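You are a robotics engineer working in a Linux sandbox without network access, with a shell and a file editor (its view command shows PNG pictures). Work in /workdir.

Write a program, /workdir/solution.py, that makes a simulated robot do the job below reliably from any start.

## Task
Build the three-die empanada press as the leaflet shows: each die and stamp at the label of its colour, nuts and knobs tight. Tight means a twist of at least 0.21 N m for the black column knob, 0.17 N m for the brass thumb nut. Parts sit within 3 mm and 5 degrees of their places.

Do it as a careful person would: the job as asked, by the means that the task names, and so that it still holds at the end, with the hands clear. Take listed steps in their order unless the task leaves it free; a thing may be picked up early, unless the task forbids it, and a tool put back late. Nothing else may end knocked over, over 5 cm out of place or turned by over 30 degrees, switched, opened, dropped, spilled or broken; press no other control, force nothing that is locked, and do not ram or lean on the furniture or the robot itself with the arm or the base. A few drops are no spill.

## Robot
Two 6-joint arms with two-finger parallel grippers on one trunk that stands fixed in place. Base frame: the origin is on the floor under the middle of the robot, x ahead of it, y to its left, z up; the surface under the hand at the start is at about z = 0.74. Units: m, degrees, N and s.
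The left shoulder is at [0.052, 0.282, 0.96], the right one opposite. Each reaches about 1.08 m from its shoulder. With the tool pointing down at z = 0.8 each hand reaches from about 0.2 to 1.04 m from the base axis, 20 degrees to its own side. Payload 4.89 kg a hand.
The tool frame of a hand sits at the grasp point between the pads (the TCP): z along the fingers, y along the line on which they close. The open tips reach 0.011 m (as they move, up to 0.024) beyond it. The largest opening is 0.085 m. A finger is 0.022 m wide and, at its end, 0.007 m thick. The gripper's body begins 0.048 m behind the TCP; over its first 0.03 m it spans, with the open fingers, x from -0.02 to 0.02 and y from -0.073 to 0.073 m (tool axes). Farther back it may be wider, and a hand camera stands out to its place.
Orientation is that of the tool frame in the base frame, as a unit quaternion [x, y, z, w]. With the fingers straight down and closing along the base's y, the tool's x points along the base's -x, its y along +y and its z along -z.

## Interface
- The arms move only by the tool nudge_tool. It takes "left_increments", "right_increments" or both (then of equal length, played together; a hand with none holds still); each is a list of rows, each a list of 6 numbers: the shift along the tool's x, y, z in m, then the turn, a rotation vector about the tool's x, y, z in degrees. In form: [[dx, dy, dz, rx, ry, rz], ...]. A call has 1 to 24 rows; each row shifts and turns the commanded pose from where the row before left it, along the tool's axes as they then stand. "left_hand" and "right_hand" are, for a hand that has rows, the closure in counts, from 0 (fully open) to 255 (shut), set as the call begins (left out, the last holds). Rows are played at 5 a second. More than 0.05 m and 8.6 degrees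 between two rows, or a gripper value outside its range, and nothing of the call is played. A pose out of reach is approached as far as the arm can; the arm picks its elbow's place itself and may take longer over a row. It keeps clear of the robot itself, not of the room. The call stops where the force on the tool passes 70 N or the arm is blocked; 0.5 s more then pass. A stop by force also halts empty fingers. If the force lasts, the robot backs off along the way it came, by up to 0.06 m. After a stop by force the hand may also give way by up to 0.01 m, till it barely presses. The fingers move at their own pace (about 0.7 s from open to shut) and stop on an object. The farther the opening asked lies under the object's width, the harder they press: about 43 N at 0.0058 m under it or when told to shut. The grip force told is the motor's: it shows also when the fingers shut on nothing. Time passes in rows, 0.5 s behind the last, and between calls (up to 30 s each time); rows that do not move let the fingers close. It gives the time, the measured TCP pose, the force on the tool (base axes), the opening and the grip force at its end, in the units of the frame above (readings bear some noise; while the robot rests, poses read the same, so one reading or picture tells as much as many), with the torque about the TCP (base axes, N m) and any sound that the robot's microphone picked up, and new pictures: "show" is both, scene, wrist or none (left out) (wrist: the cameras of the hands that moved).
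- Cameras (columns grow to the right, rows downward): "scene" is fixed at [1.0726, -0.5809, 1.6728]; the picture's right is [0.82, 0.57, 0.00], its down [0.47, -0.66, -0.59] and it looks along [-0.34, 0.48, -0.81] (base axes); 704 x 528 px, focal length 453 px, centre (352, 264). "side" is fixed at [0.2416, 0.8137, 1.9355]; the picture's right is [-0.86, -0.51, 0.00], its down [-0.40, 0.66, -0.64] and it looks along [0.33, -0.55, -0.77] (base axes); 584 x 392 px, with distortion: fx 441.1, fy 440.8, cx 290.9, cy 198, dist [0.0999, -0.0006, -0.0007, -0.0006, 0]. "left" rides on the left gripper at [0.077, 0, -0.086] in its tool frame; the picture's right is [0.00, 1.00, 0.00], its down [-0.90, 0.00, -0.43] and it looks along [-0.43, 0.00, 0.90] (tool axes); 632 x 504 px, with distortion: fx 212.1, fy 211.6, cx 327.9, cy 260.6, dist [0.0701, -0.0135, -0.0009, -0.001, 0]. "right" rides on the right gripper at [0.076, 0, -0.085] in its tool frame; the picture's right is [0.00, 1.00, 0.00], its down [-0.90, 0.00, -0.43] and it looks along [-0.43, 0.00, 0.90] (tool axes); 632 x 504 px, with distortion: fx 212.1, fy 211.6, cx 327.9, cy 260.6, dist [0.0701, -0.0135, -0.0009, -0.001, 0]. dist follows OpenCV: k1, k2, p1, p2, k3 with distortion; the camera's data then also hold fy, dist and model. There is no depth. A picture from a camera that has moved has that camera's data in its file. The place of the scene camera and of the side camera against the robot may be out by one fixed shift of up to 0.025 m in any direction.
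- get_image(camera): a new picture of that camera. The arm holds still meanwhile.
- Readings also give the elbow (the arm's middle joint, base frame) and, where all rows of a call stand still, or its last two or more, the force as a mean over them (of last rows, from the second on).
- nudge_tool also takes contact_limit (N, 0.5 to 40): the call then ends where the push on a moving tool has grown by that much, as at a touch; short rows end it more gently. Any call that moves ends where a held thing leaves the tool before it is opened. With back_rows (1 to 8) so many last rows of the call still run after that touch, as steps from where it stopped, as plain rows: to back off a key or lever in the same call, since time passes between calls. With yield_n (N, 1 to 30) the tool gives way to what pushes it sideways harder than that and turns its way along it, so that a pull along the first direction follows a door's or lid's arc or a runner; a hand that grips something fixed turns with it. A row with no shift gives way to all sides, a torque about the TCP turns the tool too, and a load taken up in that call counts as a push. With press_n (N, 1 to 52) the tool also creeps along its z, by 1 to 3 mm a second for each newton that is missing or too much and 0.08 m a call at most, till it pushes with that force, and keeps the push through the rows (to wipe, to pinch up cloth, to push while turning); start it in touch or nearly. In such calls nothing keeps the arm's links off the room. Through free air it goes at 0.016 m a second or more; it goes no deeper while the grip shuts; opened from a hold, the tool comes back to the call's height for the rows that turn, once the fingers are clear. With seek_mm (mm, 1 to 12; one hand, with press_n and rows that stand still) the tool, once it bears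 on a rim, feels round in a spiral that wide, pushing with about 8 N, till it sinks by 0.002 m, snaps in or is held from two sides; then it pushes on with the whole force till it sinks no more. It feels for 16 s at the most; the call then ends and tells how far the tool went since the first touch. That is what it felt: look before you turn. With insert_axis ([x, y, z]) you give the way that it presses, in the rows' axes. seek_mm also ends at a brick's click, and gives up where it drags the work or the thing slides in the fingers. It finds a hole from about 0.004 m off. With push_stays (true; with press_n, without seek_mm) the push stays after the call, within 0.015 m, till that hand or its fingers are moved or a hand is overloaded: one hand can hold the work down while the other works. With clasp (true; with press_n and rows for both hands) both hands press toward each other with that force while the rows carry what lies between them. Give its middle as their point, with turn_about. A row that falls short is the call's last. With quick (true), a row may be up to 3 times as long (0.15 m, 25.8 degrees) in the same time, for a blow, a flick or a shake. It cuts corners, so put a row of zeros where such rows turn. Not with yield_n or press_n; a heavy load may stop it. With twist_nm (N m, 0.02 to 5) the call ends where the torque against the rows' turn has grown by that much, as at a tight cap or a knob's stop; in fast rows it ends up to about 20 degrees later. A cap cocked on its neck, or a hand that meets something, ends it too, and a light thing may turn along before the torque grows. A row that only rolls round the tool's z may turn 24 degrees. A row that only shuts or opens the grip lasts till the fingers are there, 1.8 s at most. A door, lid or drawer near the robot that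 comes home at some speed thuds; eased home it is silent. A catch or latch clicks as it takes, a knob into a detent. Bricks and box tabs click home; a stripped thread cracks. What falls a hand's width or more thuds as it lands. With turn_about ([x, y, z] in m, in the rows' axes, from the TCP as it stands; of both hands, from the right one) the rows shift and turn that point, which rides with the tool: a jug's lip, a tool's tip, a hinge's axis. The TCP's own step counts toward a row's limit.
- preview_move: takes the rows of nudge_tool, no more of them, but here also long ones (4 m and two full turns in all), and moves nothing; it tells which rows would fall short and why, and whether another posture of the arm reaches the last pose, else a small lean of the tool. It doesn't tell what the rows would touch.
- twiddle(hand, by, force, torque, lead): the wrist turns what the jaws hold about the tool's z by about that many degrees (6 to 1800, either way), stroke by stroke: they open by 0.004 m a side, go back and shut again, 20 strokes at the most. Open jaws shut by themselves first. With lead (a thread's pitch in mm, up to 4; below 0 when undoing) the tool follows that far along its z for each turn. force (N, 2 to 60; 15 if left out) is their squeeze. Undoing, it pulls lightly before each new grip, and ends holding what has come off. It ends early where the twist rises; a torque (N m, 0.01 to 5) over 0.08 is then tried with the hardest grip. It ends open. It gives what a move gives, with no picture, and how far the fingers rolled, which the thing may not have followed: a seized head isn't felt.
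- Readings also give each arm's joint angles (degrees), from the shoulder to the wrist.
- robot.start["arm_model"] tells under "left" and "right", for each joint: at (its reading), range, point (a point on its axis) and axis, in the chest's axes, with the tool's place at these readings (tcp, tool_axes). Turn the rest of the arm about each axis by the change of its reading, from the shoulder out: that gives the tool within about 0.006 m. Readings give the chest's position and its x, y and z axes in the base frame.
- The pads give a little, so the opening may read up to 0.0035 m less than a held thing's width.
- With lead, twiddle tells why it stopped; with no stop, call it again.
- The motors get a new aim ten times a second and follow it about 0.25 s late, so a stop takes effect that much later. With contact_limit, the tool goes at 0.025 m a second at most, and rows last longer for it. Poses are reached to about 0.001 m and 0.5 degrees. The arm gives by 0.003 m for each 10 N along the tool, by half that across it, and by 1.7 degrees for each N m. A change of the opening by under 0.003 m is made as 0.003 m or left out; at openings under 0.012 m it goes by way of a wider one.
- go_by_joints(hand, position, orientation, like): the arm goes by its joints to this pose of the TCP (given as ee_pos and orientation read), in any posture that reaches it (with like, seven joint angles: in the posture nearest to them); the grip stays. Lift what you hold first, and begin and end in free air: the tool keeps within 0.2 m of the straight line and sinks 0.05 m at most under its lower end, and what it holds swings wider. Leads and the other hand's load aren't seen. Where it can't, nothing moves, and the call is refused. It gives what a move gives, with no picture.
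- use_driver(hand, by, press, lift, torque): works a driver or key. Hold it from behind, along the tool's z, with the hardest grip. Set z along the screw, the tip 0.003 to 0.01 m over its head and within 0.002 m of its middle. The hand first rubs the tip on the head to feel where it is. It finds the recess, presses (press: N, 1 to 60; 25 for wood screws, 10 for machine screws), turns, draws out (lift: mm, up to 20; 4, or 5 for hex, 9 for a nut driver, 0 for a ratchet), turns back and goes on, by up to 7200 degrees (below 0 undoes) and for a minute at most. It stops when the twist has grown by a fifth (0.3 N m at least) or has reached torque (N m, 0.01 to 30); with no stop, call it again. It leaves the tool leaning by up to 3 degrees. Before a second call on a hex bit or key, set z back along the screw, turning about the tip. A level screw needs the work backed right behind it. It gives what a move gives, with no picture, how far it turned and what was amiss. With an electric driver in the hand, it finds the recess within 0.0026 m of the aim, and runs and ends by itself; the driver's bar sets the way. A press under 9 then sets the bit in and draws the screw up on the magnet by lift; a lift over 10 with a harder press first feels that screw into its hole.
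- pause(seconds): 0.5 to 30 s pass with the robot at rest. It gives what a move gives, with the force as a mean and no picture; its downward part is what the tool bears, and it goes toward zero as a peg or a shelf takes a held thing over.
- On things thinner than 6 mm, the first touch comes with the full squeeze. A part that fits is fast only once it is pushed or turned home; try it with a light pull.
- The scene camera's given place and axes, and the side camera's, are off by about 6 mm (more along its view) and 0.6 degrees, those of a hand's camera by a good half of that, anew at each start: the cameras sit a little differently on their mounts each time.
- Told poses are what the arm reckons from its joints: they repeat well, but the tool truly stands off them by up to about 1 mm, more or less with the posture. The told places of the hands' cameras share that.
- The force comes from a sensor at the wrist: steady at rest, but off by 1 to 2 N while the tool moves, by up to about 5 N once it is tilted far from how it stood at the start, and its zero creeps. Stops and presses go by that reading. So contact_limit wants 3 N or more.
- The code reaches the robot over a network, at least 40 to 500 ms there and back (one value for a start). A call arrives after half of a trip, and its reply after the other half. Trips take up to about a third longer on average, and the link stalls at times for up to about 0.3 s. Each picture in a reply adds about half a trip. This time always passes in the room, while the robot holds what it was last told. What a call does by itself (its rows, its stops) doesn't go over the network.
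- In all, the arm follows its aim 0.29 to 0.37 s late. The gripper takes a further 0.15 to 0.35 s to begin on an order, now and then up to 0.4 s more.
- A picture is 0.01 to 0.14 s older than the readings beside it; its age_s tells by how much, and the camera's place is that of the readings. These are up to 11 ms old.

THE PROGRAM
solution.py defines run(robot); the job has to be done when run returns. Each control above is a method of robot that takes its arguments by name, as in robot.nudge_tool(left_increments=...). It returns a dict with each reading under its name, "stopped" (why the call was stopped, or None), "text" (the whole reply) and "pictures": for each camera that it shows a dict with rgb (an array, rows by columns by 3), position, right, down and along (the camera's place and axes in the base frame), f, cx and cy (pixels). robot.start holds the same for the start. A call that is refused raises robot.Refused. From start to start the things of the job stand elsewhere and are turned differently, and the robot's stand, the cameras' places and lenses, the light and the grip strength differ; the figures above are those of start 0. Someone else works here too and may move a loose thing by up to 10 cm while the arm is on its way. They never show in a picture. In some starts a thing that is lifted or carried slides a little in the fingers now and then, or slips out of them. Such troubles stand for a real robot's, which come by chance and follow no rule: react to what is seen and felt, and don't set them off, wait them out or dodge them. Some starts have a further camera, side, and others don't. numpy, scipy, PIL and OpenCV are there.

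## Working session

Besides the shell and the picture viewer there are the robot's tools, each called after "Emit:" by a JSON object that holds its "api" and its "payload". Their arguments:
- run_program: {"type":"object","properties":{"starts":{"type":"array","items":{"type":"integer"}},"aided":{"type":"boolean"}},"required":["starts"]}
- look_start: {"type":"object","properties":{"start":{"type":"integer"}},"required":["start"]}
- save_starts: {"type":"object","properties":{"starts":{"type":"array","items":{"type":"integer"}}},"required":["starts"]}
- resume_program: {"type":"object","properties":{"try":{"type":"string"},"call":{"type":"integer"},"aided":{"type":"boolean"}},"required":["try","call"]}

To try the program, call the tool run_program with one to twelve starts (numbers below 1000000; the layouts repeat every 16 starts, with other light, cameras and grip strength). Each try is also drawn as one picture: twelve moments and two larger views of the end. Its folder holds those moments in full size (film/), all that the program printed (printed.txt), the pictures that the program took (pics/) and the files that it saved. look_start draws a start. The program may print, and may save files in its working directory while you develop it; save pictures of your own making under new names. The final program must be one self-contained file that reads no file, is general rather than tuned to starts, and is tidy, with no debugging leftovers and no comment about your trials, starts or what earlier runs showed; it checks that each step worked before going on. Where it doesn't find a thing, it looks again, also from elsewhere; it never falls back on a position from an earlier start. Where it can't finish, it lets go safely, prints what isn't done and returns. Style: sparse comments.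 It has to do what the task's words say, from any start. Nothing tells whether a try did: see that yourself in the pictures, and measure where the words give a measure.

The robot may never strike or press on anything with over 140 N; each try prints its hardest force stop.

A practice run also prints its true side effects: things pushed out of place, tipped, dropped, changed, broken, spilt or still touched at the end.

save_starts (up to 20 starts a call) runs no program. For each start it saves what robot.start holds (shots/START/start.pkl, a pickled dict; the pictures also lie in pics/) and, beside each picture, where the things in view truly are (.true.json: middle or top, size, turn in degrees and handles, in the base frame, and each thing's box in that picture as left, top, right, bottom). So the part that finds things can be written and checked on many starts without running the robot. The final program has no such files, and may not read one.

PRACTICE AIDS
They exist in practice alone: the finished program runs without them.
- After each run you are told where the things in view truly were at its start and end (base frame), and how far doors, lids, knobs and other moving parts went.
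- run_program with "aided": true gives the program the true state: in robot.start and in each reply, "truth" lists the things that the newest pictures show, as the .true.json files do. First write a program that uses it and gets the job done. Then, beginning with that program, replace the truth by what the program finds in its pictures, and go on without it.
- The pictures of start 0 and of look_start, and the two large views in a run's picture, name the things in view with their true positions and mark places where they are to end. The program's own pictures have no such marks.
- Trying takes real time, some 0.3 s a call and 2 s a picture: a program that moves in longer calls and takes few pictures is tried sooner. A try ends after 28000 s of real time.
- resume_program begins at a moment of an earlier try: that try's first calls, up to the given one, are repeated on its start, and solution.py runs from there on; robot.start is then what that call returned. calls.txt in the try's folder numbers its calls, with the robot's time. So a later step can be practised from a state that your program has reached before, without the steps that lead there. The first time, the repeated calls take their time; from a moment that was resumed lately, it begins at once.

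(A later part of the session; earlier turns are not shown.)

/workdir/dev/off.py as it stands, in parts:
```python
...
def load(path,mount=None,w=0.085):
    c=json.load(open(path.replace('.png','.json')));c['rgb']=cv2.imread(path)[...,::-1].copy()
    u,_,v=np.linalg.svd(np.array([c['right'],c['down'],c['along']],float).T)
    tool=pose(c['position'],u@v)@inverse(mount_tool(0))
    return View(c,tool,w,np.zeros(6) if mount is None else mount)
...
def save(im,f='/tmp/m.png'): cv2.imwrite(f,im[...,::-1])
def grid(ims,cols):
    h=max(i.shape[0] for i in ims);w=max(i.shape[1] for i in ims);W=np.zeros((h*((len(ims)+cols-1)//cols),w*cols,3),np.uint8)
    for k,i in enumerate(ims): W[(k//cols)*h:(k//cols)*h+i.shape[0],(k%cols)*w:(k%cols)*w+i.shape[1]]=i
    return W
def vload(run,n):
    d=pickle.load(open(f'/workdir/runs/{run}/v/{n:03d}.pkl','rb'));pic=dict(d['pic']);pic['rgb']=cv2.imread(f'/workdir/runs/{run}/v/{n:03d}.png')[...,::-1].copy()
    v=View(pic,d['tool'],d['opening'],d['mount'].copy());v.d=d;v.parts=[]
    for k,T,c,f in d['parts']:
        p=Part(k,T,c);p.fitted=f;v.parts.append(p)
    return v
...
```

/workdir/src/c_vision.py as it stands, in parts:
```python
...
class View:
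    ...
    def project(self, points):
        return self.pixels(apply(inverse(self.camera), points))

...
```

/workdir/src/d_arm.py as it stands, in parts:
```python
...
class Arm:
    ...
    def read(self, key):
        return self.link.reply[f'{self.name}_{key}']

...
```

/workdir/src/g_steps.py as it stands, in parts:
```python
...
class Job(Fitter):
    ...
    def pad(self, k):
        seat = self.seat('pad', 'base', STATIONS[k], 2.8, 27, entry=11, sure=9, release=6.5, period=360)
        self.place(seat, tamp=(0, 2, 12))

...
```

Emit:
{"api": "run_program", "payload": {"starts": [0,1,2,4,9,13,14,19,22,23,24,31], "aided": true}}

```text
start 0: the program ran to its end; ended at 593 s after 158 calls; force stops 0; side effects: none; picture: runs/025_start0/film.png
truly, at the start (base frame, m): red empanada die middle [0.641, 0.282, 0.75], turned 66.0 degrees; ejector pad middle [0.69, 0.385, 0.746], turned -113.0 degrees; red flavour stamp middle [0.678, -0.203, 0.757], turned -96.0 degrees; yellow empanada die middle [0.819, 0.201, 0.75], turned -90.0 degrees; ejector pad middle [0.664, 0.489, 0.746], turned -178.0 degrees; yellow flavour stamp middle [0.661, -0.132, 0.757], turned -109.0 degrees; green empanada die middle [0.866, 0.427, 0.75], turned -62.0 degrees; ejector pad middle [0.829, 0.059, 0.746], turned -105.0 degrees; green flavour stamp middle [0.684, -0.329, 0.757], turned -7.0 degrees; crimping platen middle [0.733, 0.043, 0.763], turned -92.0 degrees; blue clamp bar middle [0.908, 0.304, 0.745], turned -9.0 degrees; return spring middle [0.791, 0.45, 0.767], turned 59.0 degrees; stop collar middle [0.879, -0.502, 0.744], turned 31.0 degrees; return spring middle [0.648, 0.539, 0.767], turned -130.0 degrees; stop collar middle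 [0.65, -0.412, 0.744], turned -113.0 degrees; black column knob middle [0.873, -0.345, 0.751], turned 14.0 degrees
truly, at the end (base frame, m): red empanada die middle [0.641, 0.282, 0.75], turned 66.0 degrees; ejector pad middle [0.69, 0.383, 0.746], turned -115.0 degrees; red flavour stamp middle [0.676, -0.149, 0.752], turned -29.0 degrees; yellow empanada die middle [0.819, 0.201, 0.75], turned -90.0 degrees; ejector pad middle [0.663, 0.488, 0.746], turned 180.0 degrees; yellow flavour stamp middle [0.759, 0.071, 0.772], turned -94.0 degrees; green empanada die middle [0.866, 0.427, 0.75], turned -62.0 degrees; ejector pad middle [0.829, 0.059, 0.746], turned -105.0 degrees; green flavour stamp middle [0.684, -0.329, 0.757], turned -7.0 degrees; crimping platen middle [0.733, 0.043, 0.763], turned -92.0 degrees; blue clamp bar middle [0.908, 0.304, 0.745], turned -9.0 degrees; return spring middle [0.791, 0.45, 0.767], turned 59.0 degrees; stop collar middle [0.815, -0.203, 0.744], turned 36.0 degrees; return spring middle [0.679, 0.413, 0.751], turned -80.0 degrees; stop collar middle [0.709, -0.471, 0.744], turned -41.0 degrees; black column knob middle [0.961, -0.149, 0.765], turned -133.0 degrees

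start 1: the program ran to its end; ended at 632 s after 173 calls; force stops 0; side effects: none; picture: runs/025_start1/film.png
truly, at the start (base frame, m): red empanada die middle [0.754, 0.375, 0.75], turned -84.0 degrees; ejector pad middle [0.885, 0.11, 0.746], turned 86.0 degrees; red flavour stamp middle [0.775, -0.259, 0.757], turned 58.0 degrees; yellow empanada die middle [0.778, 0.278, 0.75], turned -94.0 degrees; ejector pad middle [0.937, 0.472, 0.746], turned 96.0 degrees; yellow flavour stamp middle [0.744, -0.201, 0.757], turned 44.0 degrees; green empanada die middle [0.96, 0.351, 0.75], turned 16.0 degrees; ejector pad middle [0.7, 0.273, 0.746], turned -115.0 degrees; green flavour stamp middle [0.717, -0.264, 0.757], turned 162.0 degrees; crimping platen middle [0.74, 0.051, 0.763], turned -83.0 degrees; blue clamp bar middle [0.891, -0.053, 0.745], turned -74.0 degrees; return spring middle [0.933, 0.229, 0.767], turned -96.0 degrees; stop collar middle [0.834, -0.343, 0.744], turned -126.0 degrees; return spring middle [0.938, 0.286, 0.767], turned -61.0 degrees; stop collar middle [0.971, -0.219, 0.744], turned 61.0 degrees; black column knob middle [0.816, -0.402, 0.751], turned -35.0 degrees
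truly, at the end (base frame, m): red empanada die middle [0.754, 0.375, 0.75], turned -84.0 degrees; ejector pad middle [0.885, 0.11, 0.746], turned 86.0 degrees; red flavour stamp middle [0.763, -0.334, 0.757], turned 54.0 degrees; yellow empanada die middle [0.778, 0.278, 0.75], turned -94.0 degrees; ejector pad middle [0.941, 0.46, 0.746], turned 69.0 degrees; yellow flavour stamp middle [0.747, -0.195, 0.757], turned 56.0 degrees; green empanada die middle [0.96, 0.351, 0.75], turned 16.0 degrees; ejector pad middle [0.7, 0.273, 0.746], turned -115.0 degrees; green flavour stamp middle [0.738, -0.263, 0.752], turned 163.0 degrees; crimping platen middle [0.74, 0.051, 0.763], turned -83.0 degrees; blue clamp bar middle [0.891, -0.053, 0.745], turned -74.0 degrees; return spring middle [0.933, 0.229, 0.767], turned -96.0 degrees; stop collar middle [0.834, -0.343, 0.744], turned -126.0 degrees; return spring middle [0.851, 0.49, 0.767], turned -51.0 degrees; stop collar middle [0.839, -0.207, 0.744], turned 62.0 degrees; black column knob middle [0.849, -0.449, 0.751], turned 104.0 degrees

start 2: the program ran to its end; ended at 530 s after 152 calls; force stops 0; side effects: none; picture: runs/025_start2/film.png
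truly, at the start (base frame, m): red empanada die middle [0.71, 0.379, 0.75], turned -85.0 degrees; ejector pad middle [0.998, 0.494, 0.746], turned 146.0 degrees; red flavour stamp middle [0.7, -0.102, 0.757], turned 65.0 degrees; yellow empanada die middle [0.797, 0.254, 0.75], turned -55.0 degrees; ejector pad middle [0.677, 0.604, 0.746], turned -78.0 degrees; yellow flavour stamp middle [0.707, -0.047, 0.757], turned 177.0 degrees; green empanada die middle [0.853, 0.362, 0.75], turned -39.0 degrees; ejector pad middle [0.695, 0.483, 0.746], turned -58.0 degrees; green flavour stamp middle [0.792, -0.235, 0.757], turned -144.0 degrees; crimping platen middle [0.686, 0.158, 0.763], turned -90.0 degrees; blue clamp bar middle [0.872, -0.02, 0.745], turned -104.0 degrees; return spring middle [0.646, 0.541, 0.767], turned -13.0 degrees; stop collar middle [0.758, 0.017, 0.744], turned 25.0 degrees; return spring middle [0.903, 0.258, 0.767], turned -19.0 degrees; stop collar middle [0.898, -0.241, 0.744], turned -106.0 degrees; black column knob middle [0.872, -0.339, 0.751], turned 153.0 degrees
truly, at the end (base frame, m): red empanada die middle [0.71, 0.379, 0.75], turned -85.0 degrees; ejector pad middle [0.827, 0.016, 0.746], turned 120.0 degrees; red flavour stamp middle [0.701, -0.103, 0.757], turned 65.0 degrees; yellow empanada die middle [0.797, 0.254, 0.75], turned -55.0 degrees; ejector pad middle [0.677, 0.604, 0.746], turned -78.0 degrees; yellow flavour stamp middle [0.693, -0.067, 0.753], turned -159.0 degrees; green empanada die middle [0.853, 0.362, 0.75], turned -39.0 degrees; ejector pad middle [0.695, 0.483, 0.746], turned -58.0 degrees; green flavour stamp middle [0.78, -0.252, 0.752], turned -133.0 degrees; crimping platen middle [0.686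, 0.158, 0.763], turned -90.0 degrees; blue clamp bar middle [0.872, -0.02, 0.745], turned -104.0 degrees; return spring middle [0.646, 0.541, 0.767], turned -13.0 degrees; stop collar middle [0.758, 0.017, 0.744], turned 25.0 degrees; return spring middle [0.919, 0.422, 0.751], turned -98.0 degrees; stop collar middle [0.768, -0.333, 0.744], turned 29.0 degrees; black column knob middle [0.745, 0.133, 0.755], turned 105.0 degrees

start 4: the program ran to its end; ended at 532 s after 156 calls; force stops 0; side effects: none; picture: runs/025_start4/film.png
truly, at the start (base frame, m): red empanada die middle [0.691, 0.326, 0.75], turned -72.0 degrees; ejector pad middle [0.829, 0.508, 0.746], turned 169.0 degrees; red flavour stamp middle [0.734, -0.192, 0.757], turned 23.0 degrees; yellow empanada die middle [0.78, 0.358, 0.75], turned -73.0 degrees; ejector pad middle [0.726, 0.578, 0.746], turned -130.0 degrees; yellow flavour stamp middle [0.717, -0.136, 0.757], turned -108.0 degrees; green empanada die middle [0.901, 0.303, 0.75], turned 93.0 degrees; ejector pad middle [0.689, 0.502, 0.746], turned 116.0 degrees; green flavour stamp middle [0.701, -0.291, 0.757], turned -89.0 degrees; crimping platen middle [0.735, 0.084, 0.763], turned 100.0 degrees; blue clamp bar middle [0.854, 0.002, 0.745], turned -74.0 degrees; return spring middle [0.955, 0.393, 0.767], turned -126.0 degrees; stop collar middle [0.939, -0.196, 0.744], turned -137.0 degrees; return spring middle [0.76, 0.465, 0.767], turned 158.0 degrees; stop collar middle [0.811, -0.335, 0.744], turned -174.0 degrees; black column knob middle [0.792, -0.244, 0.751], turned -48.0 degrees
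truly, at the end (base frame, m): red empanada die middle [0.691, 0.326, 0.75], turned -72.0 degrees; ejector pad middle [0.829, 0.508, 0.746], turned 169.0 degrees; red flavour stamp middle [0.734, -0.193, 0.757], turned 25.0 degrees; yellow empanada die middle [0.78, 0.358, 0.75], turned -73.0 degrees; ejector pad middle [0.726, 0.578, 0.746], turned -130.0 degrees; yellow flavour stamp middle [0.714, -0.178, 0.757], turned 59.0 degrees; green empanada die middle [0.901, 0.303, 0.75], turned 93.0 degrees; ejector pad middle [0.689, 0.502, 0.746], turned 116.0 degrees; green flavour stamp middle [0.704, -0.282, 0.752], turned -86.0 degrees; crimping platen middle [0.735, 0.084, 0.763], turned 100.0 degrees; blue clamp bar middle [0.911, -0.207, 0.745], turned -74.0 degrees; return spring middle [0.99, 0.345, 0.751], turned -135.0 degrees; stop collar middle [0.694, -0.083, 0.744], turned -173.0 degrees; return spring middle [0.76, 0.465, 0.767], turned 158.0 degrees; stop collar middle [0.811, -0.335, 0.744], turned -174.0 degrees; black column knob middle [0.659, 0.277, 0.755], turned -66.0 degrees

start 9: the program ran to its end; ended at 535 s after 159 calls; force stops 0; side effects: none; picture: runs/025_start9/film.png
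truly, at the start (base frame, m): red empanada die middle [0.651, 0.261, 0.75], turned -99.0 degrees; ejector pad middle [0.96, 0.419, 0.746], turned 84.0 degrees; red flavour stamp middle [0.751, -0.239, 0.757], turned 106.0 degrees; yellow empanada die middle [0.752, 0.303, 0.75], turned 118.0 degrees; ejector pad middle [0.636, 0.345, 0.746], turned 167.0 degrees; yellow flavour stamp middle [0.678, -0.22, 0.757], turned 70.0 degrees; green empanada die middle [0.82, 0.156, 0.75], turned 114.0 degrees; ejector pad middle [0.792, 0.455, 0.746], turned 158.0 degrees; green flavour stamp middle [0.639, -0.337, 0.757], turned -85.0 degrees; crimping platen middle [0.647, 0.038, 0.763], turned -89.0 degrees; blue clamp bar middle [0.746, -0.034, 0.745], turned -68.0 degrees; return spring middle [0.743, 0.378, 0.767], turned -77.0 degrees; stop collar middle [0.988, -0.178, 0.744], turned -125.0 degrees; return spring middle [0.859, 0.238, 0.767], turned 34.0 degrees; stop collar middle [0.963, -0.334, 0.744], turned -115.0 degrees; black column knob middle [0.726, -0.367, 0.751], turned 87.0 degrees
truly, at the end (base frame, m): red empanada die middle [0.651, 0.261, 0.75], turned -99.0 degrees; ejector pad middle [0.858, 0.194, 0.754], turned -114.0 degrees; red flavour stamp middle [0.732, -0.16, 0.757], turned -81.0 degrees; yellow empanada die middle [0.752, 0.303, 0.75], turned 118.0 degrees; ejector pad middle [0.907, 0.045, 0.768], turned -164.0 degrees; yellow flavour stamp middle [0.662, -0.182, 0.752], turned 138.0 degrees; green empanada die middle [0.82, 0.156, 0.75], turned 114.0 degrees; ejector pad middle [0.792, 0.455, 0.746], turned 158.0 degrees; green flavour stamp middle [0.639, -0.337, 0.757], turned -85.0 degrees; crimping platen middle [0.647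, 0.038, 0.763], turned -89.0 degrees; blue clamp bar middle [0.746, -0.034, 0.745], turned -68.0 degrees; return spring middle [0.743, 0.378, 0.767], turned -77.0 degrees; stop collar middle [0.988, -0.178, 0.744], turned -125.0 degrees; return spring middle [0.905, 0.009, 0.769], turned -65.0 degrees; stop collar middle [0.963, -0.334, 0.744], turned -115.0 degrees; black column knob middle [0.898, -0.114, 0.773], turned -114.0 degrees

start 13: the program ran to its end; ended at 473 s after 135 calls; force stops 0; side effects: none; picture: runs/025_start13/film.png
truly, at the start (base frame, m): red empanada die middle [0.716, 0.121, 0.75], turned 150.0 degrees; ejector pad middle [1.014, 0.201, 0.746], turned 98.0 degrees; red flavour stamp middle [0.681, -0.309, 0.757], turned -100.0 degrees; yellow empanada die middle [0.83, 0.127, 0.75], turned 76.0 degrees; ejector pad middle [0.672, 0.394, 0.746], turned 17.0 degrees; yellow flavour stamp middle [0.759, -0.382, 0.757], turned -86.0 degrees; green empanada die middle [0.862, 0.322, 0.75], turned -68.0 degrees; ejector pad middle [0.637, 0.213, 0.746], turned -102.0 degrees; green flavour stamp middle [0.749, -0.469, 0.757], turned -34.0 degrees; crimping platen middle [0.652, -0.105, 0.763], turned -88.0 degrees; blue clamp bar middle [0.759, -0.108, 0.745], turned 84.0 degrees; return spring middle [0.836, 0.025, 0.767], turned 24.0 degrees; stop collar middle [0.777, -0.293, 0.744], turned 82.0 degrees; return spring middle [0.827, 0.433, 0.767], turned 91.0 degrees; stop collar middle [0.644, -0.502, 0.744], turned -176.0 degrees; black column knob middle [0.661, -0.42, 0.751], turned -66.0 degrees
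truly, at the end (base frame, m): red empanada die middle [0.717, 0.125, 0.75], turned 145.0 degrees; ejector pad middle [1.014, 0.201, 0.746], turned 98.0 degrees; red flavour stamp middle [0.779, -0.544, 0.752], turned 172.0 degrees; yellow empanada die middle [0.83, 0.127, 0.75], turned 76.0 degrees; ejector pad middle [0.631, 0.438, 0.746], turned 42.0 degrees; yellow flavour stamp middle [0.852, -0.004, 0.757], turned 44.0 degrees; green empanada die middle [0.863, 0.321, 0.75], turned -69.0 degrees; ejector pad middle [0.635, 0.22, 0.746], turned -103.0 degrees; green flavour stamp middle [0.749, -0.469, 0.757], turned -34.0 degrees; crimping platen middle [0.652, -0.105, 0.763], turned -88.0 degrees; blue clamp bar middle [0.759, -0.108, 0.745], turned 84.0 degrees; return spring middle [0.836, 0.025, 0.767], turned 24.0 degrees; stop collar middle [0.777, -0.293, 0.744], turned 82.0 degrees; return spring middle [0.873, 0.43, 0.751], turned -109.0 degrees; stop collar middle [0.644, -0.502, 0.744], turned -176.0 degrees; black column knob middle [0.945, -0.038, 0.769], turned -20.0 degrees

start 14: the program ran to its end; ended at 25 s after 8 calls; force stops 0; side effects: none; picture: runs/025_start14/film.png
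truly, at the start (base frame, m): red empanada die middle [0.737, 0.329, 0.75], turned -68.0 degrees; ejector pad middle [0.862, 0.32, 0.746], turned -123.0 degrees; red flavour stamp middle [0.842, -0.209, 0.757], turned -147.0 degrees; yellow empanada die middle [0.961, 0.392, 0.75], turned -109.0 degrees; ejector pad middle [0.916, 0.132, 0.746], turned -147.0 degrees; yellow flavour stamp middle [0.731, -0.18, 0.757], turned -12.0 degrees; green empanada die middle [0.795, 0.442, 0.75], turned 34.0 degrees; ejector pad middle [0.938, 0.51, 0.746], turned -32.0 degrees; green flavour stamp middle [0.734, -0.234, 0.757], turned 120.0 degrees; crimping platen middle [0.732, 0.092, 0.763], turned -93.0 degrees; blue clamp bar middle [0.891, -0.013, 0.745], turned -90.0 degrees; return spring middle [0.84, 0.522, 0.767], turned -79.0 degrees; stop collar middle [0.955, -0.251, 0.744], turned 169.0 degrees; return spring middle [0.717, 0.484, 0.767], turned -90.0 degrees; stop collar middle [0.945, -0.188, 0.744], turned -13.0 degrees; black column knob middle [0.908, -0.302, 0.751], turned -102.0 degrees
truly, at the end (base frame, m): red empanada die middle [0.737, 0.329, 0.75], turned -68.0 degrees; ejector pad middle [0.862, 0.32, 0.746], turned -123.0 degrees; red flavour stamp middle [0.842, -0.209, 0.757], turned -147.0 degrees; yellow empanada die middle [0.961, 0.392, 0.75], turned -109.0 degrees; ejector pad middle [0.916, 0.132, 0.746], turned -147.0 degrees; yellow flavour stamp middle [0.731, -0.18, 0.757], turned -12.0 degrees; green empanada die middle [0.795, 0.442, 0.75], turned 34.0 degrees; ejector pad middle [0.938, 0.51, 0.746], turned -32.0 degrees; green flavour stamp middle [0.734, -0.234, 0.757], turned 120.0 degrees; crimping platen middle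 [0.732, 0.092, 0.763], turned -93.0 degrees; blue clamp bar middle [0.891, -0.013, 0.745], turned -90.0 degrees; return spring middle [0.84, 0.522, 0.767], turned -79.0 degrees; stop collar middle [0.955, -0.251, 0.744], turned 169.0 degrees; return spring middle [0.717, 0.484, 0.767], turned -90.0 degrees; stop collar middle [0.945, -0.188, 0.744], turned -13.0 degrees; black column knob middle [0.908, -0.302, 0.751], turned -102.0 degrees
self.route(arm, goal, max(arm.opening, opening or 0))
  File "solution.py", line 1255, in route
    raise Failed(f'no free way for the {arm.name} arm')
<run_path>.Failed: no free way for the left arm

start 19: the program ran to its end; ended at 640 s after 167 calls; force stops 0; side effects: none; picture: runs/025_start19/film.png
truly, at the start (base frame, m): red empanada die middle [0.661, 0.243, 0.75], turned -95.0 degrees; ejector pad middle [0.966, 0.369, 0.746], turned -154.0 degrees; red flavour stamp middle [0.707, -0.283, 0.757], turned -180.0 degrees; yellow empanada die middle [0.801, 0.132, 0.75], turned -88.0 degrees; ejector pad middle [0.773, 0.224, 0.746], turned 58.0 degrees; yellow flavour stamp middle [0.631, -0.294, 0.757], turned -100.0 degrees; green empanada die middle [0.986, 0.264, 0.75], turned 33.0 degrees; ejector pad middle [0.652, 0.526, 0.746], turned 103.0 degrees; green flavour stamp middle [0.694, -0.352, 0.757], turned 132.0 degrees; crimping platen middle [0.637, -0.004, 0.763], turned -94.0 degrees; blue clamp bar middle [0.768, -0.145, 0.745], turned -74.0 degrees; return spring middle [0.853, 0.46, 0.767], turned 160.0 degrees; stop collar middle [0.781, -0.395, 0.744], turned -105.0 degrees; return spring middle [0.765, 0.448, 0.767], turned 81.0 degrees; stop collar middle [0.841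, -0.16, 0.744], turned 74.0 degrees; black column knob middle [0.836, -0.446, 0.751], turned 135.0 degrees
truly, at the end (base frame, m): red empanada die middle [0.661, 0.243, 0.75], turned -95.0 degrees; ejector pad middle [0.966, 0.369, 0.746], turned -154.0 degrees; red flavour stamp middle [0.707, -0.283, 0.757], turned -180.0 degrees; yellow empanada die middle [0.801, 0.132, 0.75], turned -88.0 degrees; ejector pad middle [0.773, 0.224, 0.746], turned 58.0 degrees; yellow flavour stamp middle [0.856, -0.541, 0.752], turned -45.0 degrees; green empanada die middle [0.986, 0.264, 0.75], turned 33.0 degrees; ejector pad middle [1.001, -0.026, 0.746], turned 99.0 degrees; green flavour stamp middle [0.888, -0.281, 0.752], turned -158.0 degrees; crimping platen middle [0.637, -0.004, 0.763], turned -94.0 degrees; blue clamp bar middle [0.768, -0.145, 0.745], turned -74.0 degrees; return spring middle [0.723, 0.056, 0.751], turned 32.0 degrees; stop collar middle [0.781, -0.395, 0.744], turned -105.0 degrees; return spring middle [0.765, 0.448, 0.767], turned 81.0 degrees; stop collar middle [0.84, -0.174, 0.744], turned -21.0 degrees; black column knob middle [0.849, -0.5, 0.751], turned 134.0 degrees

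start 22: the program ran to its end; ended at 540 s after 153 calls; force stops 0; side effects: none; picture: runs/025_start22/film.png
truly, at the start (base frame, m): red empanada die middle [0.712, 0.431, 0.75], turned -48.0 degrees; ejector pad middle [0.719, 0.546, 0.746], turned 120.0 degrees; red flavour stamp middle [0.653, -0.111, 0.757], turned 39.0 degrees; yellow empanada die middle [0.766, 0.325, 0.75], turned -83.0 degrees; ejector pad middle [0.808, 0.49, 0.746], turned -85.0 degrees; yellow flavour stamp middle [0.768, -0.231, 0.757], turned 52.0 degrees; green empanada die middle [0.893, 0.282, 0.75], turned -84.0 degrees; ejector pad middle [0.797, 0.224, 0.746], turned 155.0 degrees; green flavour stamp middle [0.793, -0.332, 0.757], turned -89.0 degrees; crimping platen middle [0.704, 0.101, 0.763], turned -89.0 degrees; blue clamp bar middle [0.769, -0.032, 0.745], turned -88.0 degrees; return spring middle [0.846, 0.354, 0.767], turned 75.0 degrees; stop collar middle [0.855, 0.058, 0.744], turned 108.0 degrees; return spring middle [0.84, 0.134, 0.767], turned -2.0 degrees; stop collar middle [0.844, -0.145, 0.744], turned 48.0 degrees; black column knob middle [0.68, -0.284, 0.751], turned -108.0 degrees
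truly, at the end (base frame, m): red empanada die middle [0.71, 0.429, 0.75], turned -52.0 degrees; ejector pad middle [0.719, 0.546, 0.746], turned 120.0 degrees; red flavour stamp middle [0.951, -0.061, 0.77], turned -99.0 degrees; yellow empanada die middle [0.766, 0.325, 0.75], turned -83.0 degrees; ejector pad middle [0.801, 0.43, 0.746], turned -111.0 degrees; yellow flavour stamp middle [0.768, -0.231, 0.757], turned 52.0 degrees; green empanada die middle [0.893, 0.282, 0.75], turned -84.0 degrees; ejector pad middle [0.797, 0.224, 0.746], turned 155.0 degrees; green flavour stamp middle [0.96, -0.033, 0.775], turned -83.0 degrees; crimping platen middle [0.704, 0.101, 0.763], turned -89.0 degrees; blue clamp bar middle [0.775, -0.037, 0.745], turned -85.0 degrees; return spring middle [1.013, -0.081, 0.769], turned 26.0 degrees; stop collar middle [0.855, 0.058, 0.744], turned 108.0 degrees; return spring middle [0.84, 0.134, 0.767], turned -2.0 degrees; stop collar middle [0.844, -0.145, 0.744], turned 48.0 degrees; black column knob middle [0.867, -0.091, 0.755], turned 154.0 degrees

start 23: the program ran to its end; ended at 550 s after 161 calls; force stops 0; side effects: none; picture: runs/025_start23/film.png
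truly, at the start (base frame, m): red empanada die middle [0.639, 0.24, 0.75], turned -39.0 degrees; ejector pad middle [0.793, 0.327, 0.746], turned -145.0 degrees; red flavour stamp middle [0.684, -0.233, 0.757], turned 86.0 degrees; yellow empanada die middle [0.738, 0.105, 0.75], turned -106.0 degrees; ejector pad middle [0.765, 0.015, 0.746], turned -87.0 degrees; yellow flavour stamp middle [0.733, -0.307, 0.757], turned -57.0 degrees; green empanada die middle [0.769, 0.212, 0.75], turned 25.0 degrees; ejector pad middle [0.828, 0.395, 0.746], turned 12.0 degrees; green flavour stamp middle [0.677, -0.31, 0.757], turned 106.0 degrees; crimping platen middle [0.649, -0.027, 0.763], turned -87.0 degrees; blue clamp bar middle [0.812, -0.152, 0.745], turned 90.0 degrees; return spring middle [0.859, 0.321, 0.767], turned 153.0 degrees; stop collar middle [0.91, -0.376, 0.744], turned -56.0 degrees; return spring middle [0.718, 0.351, 0.767], turned 108.0 degrees; stop collar middle [0.839, -0.004, 0.744], turned 132.0 degrees; black column knob middle [0.811, -0.459, 0.751], turned -127.0 degrees
truly, at the end (base frame, m): red empanada die middle [0.639, 0.24, 0.75], turned -39.0 degrees; ejector pad middle [0.787, 0.327, 0.746], turned 141.0 degrees; red flavour stamp middle [0.701, -0.168, 0.752], turned 86.0 degrees; yellow empanada die middle [0.738, 0.105, 0.75], turned -106.0 degrees; ejector pad middle [0.765, 0.015, 0.746], turned -87.0 degrees; yellow flavour stamp middle [0.816, -0.311, 0.752], turned -161.0 degrees; green empanada die middle [0.769, 0.212, 0.75], turned 25.0 degrees; ejector pad middle [0.837, 0.446, 0.746], turned -18.0 degrees; green flavour stamp middle [0.677, -0.31, 0.757], turned 106.0 degrees; crimping platen middle [0.649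, -0.027, 0.763], turned -87.0 degrees; blue clamp bar middle [0.816, -0.152, 0.745], turned 92.0 degrees; return spring middle [0.859, 0.321, 0.767], turned 153.0 degrees; stop collar middle [0.91, -0.376, 0.744], turned -56.0 degrees; return spring middle [0.69, 0.336, 0.767], turned 102.0 degrees; stop collar middle [0.725, 0.255, 0.744], turned 131.0 degrees; black column knob middle [0.797, -0.474, 0.751], turned -127.0 degrees

start 24: the program ran to its end; ended at 523 s after 153 calls; force stops 0; side effects: dies stamp0 on the floor; picture: runs/025_start24/film.png
truly, at the start (base frame, m): red empanada die middle [0.645, 0.327, 0.75], turned 74.0 degrees; ejector pad middle [0.862, 0.553, 0.746], turned 24.0 degrees; red flavour stamp middle [0.621, -0.131, 0.757], turned 19.0 degrees; yellow empanada die middle [0.755, 0.365, 0.75], turned -141.0 degrees; ejector pad middle [0.689, 0.557, 0.746], turned -132.0 degrees; yellow flavour stamp middle [0.789, -0.237, 0.757], turned -172.0 degrees; green empanada die middle [0.941, 0.447, 0.75], turned 59.0 degrees; ejector pad middle [0.796, 0.473, 0.746], turned 42.0 degrees; green flavour stamp middle [0.623, -0.32, 0.757], turned 137.0 degrees; crimping platen middle [0.67, 0.082, 0.763], turned -86.0 degrees; blue clamp bar middle [0.788, 0.184, 0.745], turned 58.0 degrees; return spring middle [0.712, 0.633, 0.767], turned 66.0 degrees; stop collar middle [0.623, -0.416, 0.744], turned -20.0 degrees; return spring middle [0.84, 0.334, 0.767], turned -139.0 degrees; stop collar middle [0.832, -0.07, 0.744], turned 62.0 degrees; black column knob middle [0.828, -0.299, 0.751], turned -94.0 degrees
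truly, at the end (base frame, m): red empanada die middle [0.645, 0.327, 0.75], turned 74.0 degrees; ejector pad middle [0.862, 0.553, 0.746], turned 24.0 degrees; red flavour stamp middle [0.201, -0.279, 0.012], turned 32.0 degrees; yellow empanada die middle [0.757, 0.365, 0.75], turned -141.0 degrees; ejector pad middle [0.7, 0.574, 0.754], turned -79.0 degrees; yellow flavour stamp middle [0.771, -0.027, 0.757], turned 25.0 degrees; green empanada die middle [0.941, 0.447, 0.75], turned 59.0 degrees; ejector pad middle [0.796, 0.473, 0.746], turned 42.0 degrees; green flavour stamp middle [0.623, -0.32, 0.757], turned 137.0 degrees; crimping platen middle [0.683, 0.08, 0.763], turned -84.0 degrees; blue clamp bar middle [0.788, 0.184, 0.745], turned 58.0 degrees; return spring middle [1.011, -0.033, 0.76], turned 169.0 degrees; stop collar middle [0.623, -0.416, 0.744], turned -20.0 degrees; return spring middle [0.84, 0.334, 0.767], turned -139.0 degrees; stop collar middle [0.832, -0.07, 0.744], turned 62.0 degrees; black column knob middle [0.828, -0.299, 0.751], turned -94.0 degrees

start 31: the program ran to its end; ended at 474 s after 142 calls; force stops 0; side effects: none; picture: runs/025_start31/film.png
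truly, at the start (base frame, m): red empanada die middle [0.714, 0.347, 0.75], turned -167.0 degrees; ejector pad middle [0.948, 0.32, 0.746], turned -133.0 degrees; red flavour stamp middle [0.706, -0.238, 0.757], turned -135.0 degrees; yellow empanada die middle [0.727, 0.181, 0.75], turned -84.0 degrees; ejector pad middle [0.777, 0.055, 0.746], turned 68.0 degrees; yellow flavour stamp middle [0.66, -0.361, 0.757], turned 46.0 degrees; green empanada die middle [0.815, 0.139, 0.75], turned -90.0 degrees; ejector pad middle [0.972, 0.192, 0.746], turned 130.0 degrees; green flavour stamp middle [0.725, -0.404, 0.757], turned -50.0 degrees; crimping platen middle [0.632, -0.091, 0.763], turned -91.0 degrees; blue clamp bar middle [0.796, -0.13, 0.745], turned 92.0 degrees; return spring middle [0.799, 0.372, 0.767], turned 60.0 degrees; stop collar middle [0.698, -0.09, 0.744], turned -160.0 degrees; return spring middle [0.75, 0.257, 0.767], turned -38.0 degrees; stop collar middle [0.796, -0.273, 0.744], turned -33.0 degrees; black column knob middle [0.892, -0.352, 0.751], turned 75.0 degrees
truly, at the end (base frame, m): red empanada die middle [0.714, 0.347, 0.75], turned -167.0 degrees; ejector pad middle [0.948, 0.32, 0.746], turned -133.0 degrees; red flavour stamp middle [0.692, -0.258, 0.757], turned -135.0 degrees; yellow empanada die middle [0.727, 0.181, 0.75], turned -84.0 degrees; ejector pad middle [0.777, 0.055, 0.746], turned 68.0 degrees; yellow flavour stamp middle [0.66, -0.361, 0.757], turned 46.0 degrees; green empanada die middle [0.815, 0.139, 0.75], turned -90.0 degrees; ejector pad middle [0.972, 0.192, 0.746], turned 130.0 degrees; green flavour stamp middle [0.714, -0.403, 0.752], turned -103.0 degrees; crimping platen middle [0.632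, -0.091, 0.763], turned -91.0 degrees; blue clamp bar middle [0.796, -0.13, 0.745], turned 92.0 degrees; return spring middle [0.799, 0.372, 0.767], turned 60.0 degrees; stop collar middle [0.759, -0.115, 0.744], turned -109.0 degrees; return spring middle [0.774, 0.224, 0.751], turned 3.0 degrees; stop collar middle [0.83, -0.278, 0.744], turned -24.0 degrees; black column knob middle [0.969, -0.165, 0.773], turned -99.0 degrees
```

```bash
cd /workdir; tail -12 runs/025_start14/log.txt | cut -c1-150; grep -h -E "TROUBLE|real slip|Error" runs/025_*/log.txt | cut -c1-140; cd dev; cat > samp.py <<'E'
exec(open('off.py').read())
def samples(pat='025'):
    out=[]
    for f in sorted(glob.glob(f'/workdir/runs/{pat}_*/samples.pkl')):
        run=f.split('/')[-2]
        for s in pickle.load(open(f,'rb')): s['run']=run;out.append(s)
    return out
def crop(v,c,r=45,s=2):
    u=v.project(np.array([c]))[0].astype(int);im=np.pad(v.rgb,((r,r),(r,r),(0,0)));u=np.clip(u,0,[631,503])
    return cv2.resize(im[u[1]:u[1]+2*r,u[0]:u[0]+2*r],None,fx=s,fy=s,interpolation=cv2.INTER_CUBIC)
E
cat > /tmp/a.py <<'E'
exec(open('samp.py').read())
S=samples();ims=[]
for k,s in enumerate(S):
    t=s['truth']
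    if not s['close']: print(k,s['kind'],'none');continue
    v=vload(s['run'],s['close'][len(s['close'])//2]);im=crop(v,t['centre'],40,2)
    cv2.putText(im,'%d %s %s n%d'%(k,s['kind'][:3],t['tilt'],len(s['close'])),(2,12),0,0.42,(255,255,0),1);ims.append(im)
save(grid(ims,12))
print(np.round(np.percentile([np.linalg.norm(np.array(s['truth']['centre'][:2])-s['drop'][:2,3]) for s in S if s['truth']],[50,75,90,97,100]),3))
E
python3 /tmp/a.py
```

```text
  File "<string>", line 2, in <module>
  File "solution.py", line 1322, in survey
    felt = shifted(rough, UP * self.touch(arm, spots, 6 * MM))
                               ~~~~~~~~~~^^^^^^^^^^^^^^^^^^^^
  File "solution.py", line 1617, in touch
    self.go(arm, shifted(goal, UP * (doubt + 8 * MM)), SHUT)
    ~~~~~~~^^^^^^^^^^^^^^^^^^^^^^^^^^^^^^^^^^^^^^^^^^^^^^^^^
  File "solution.py", line 1230, in go
    path = self.route(arm, goal, max(arm.opening, opening or 0))
  File "solution.py", line 1255, in route
    raise Failed(f'no free way for the {arm.name} arm')
<run_path>.Failed: no free way for the left arm
135 473 TROUBLE nut no free way for the right arm
135 473 TROUBLE bar no free way for the right arm
152 530 TROUBLE collar no free way for the right arm
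81 294 real slip
57 stamp none
[0.047 0.077 0.16  0.239 0.417]
```

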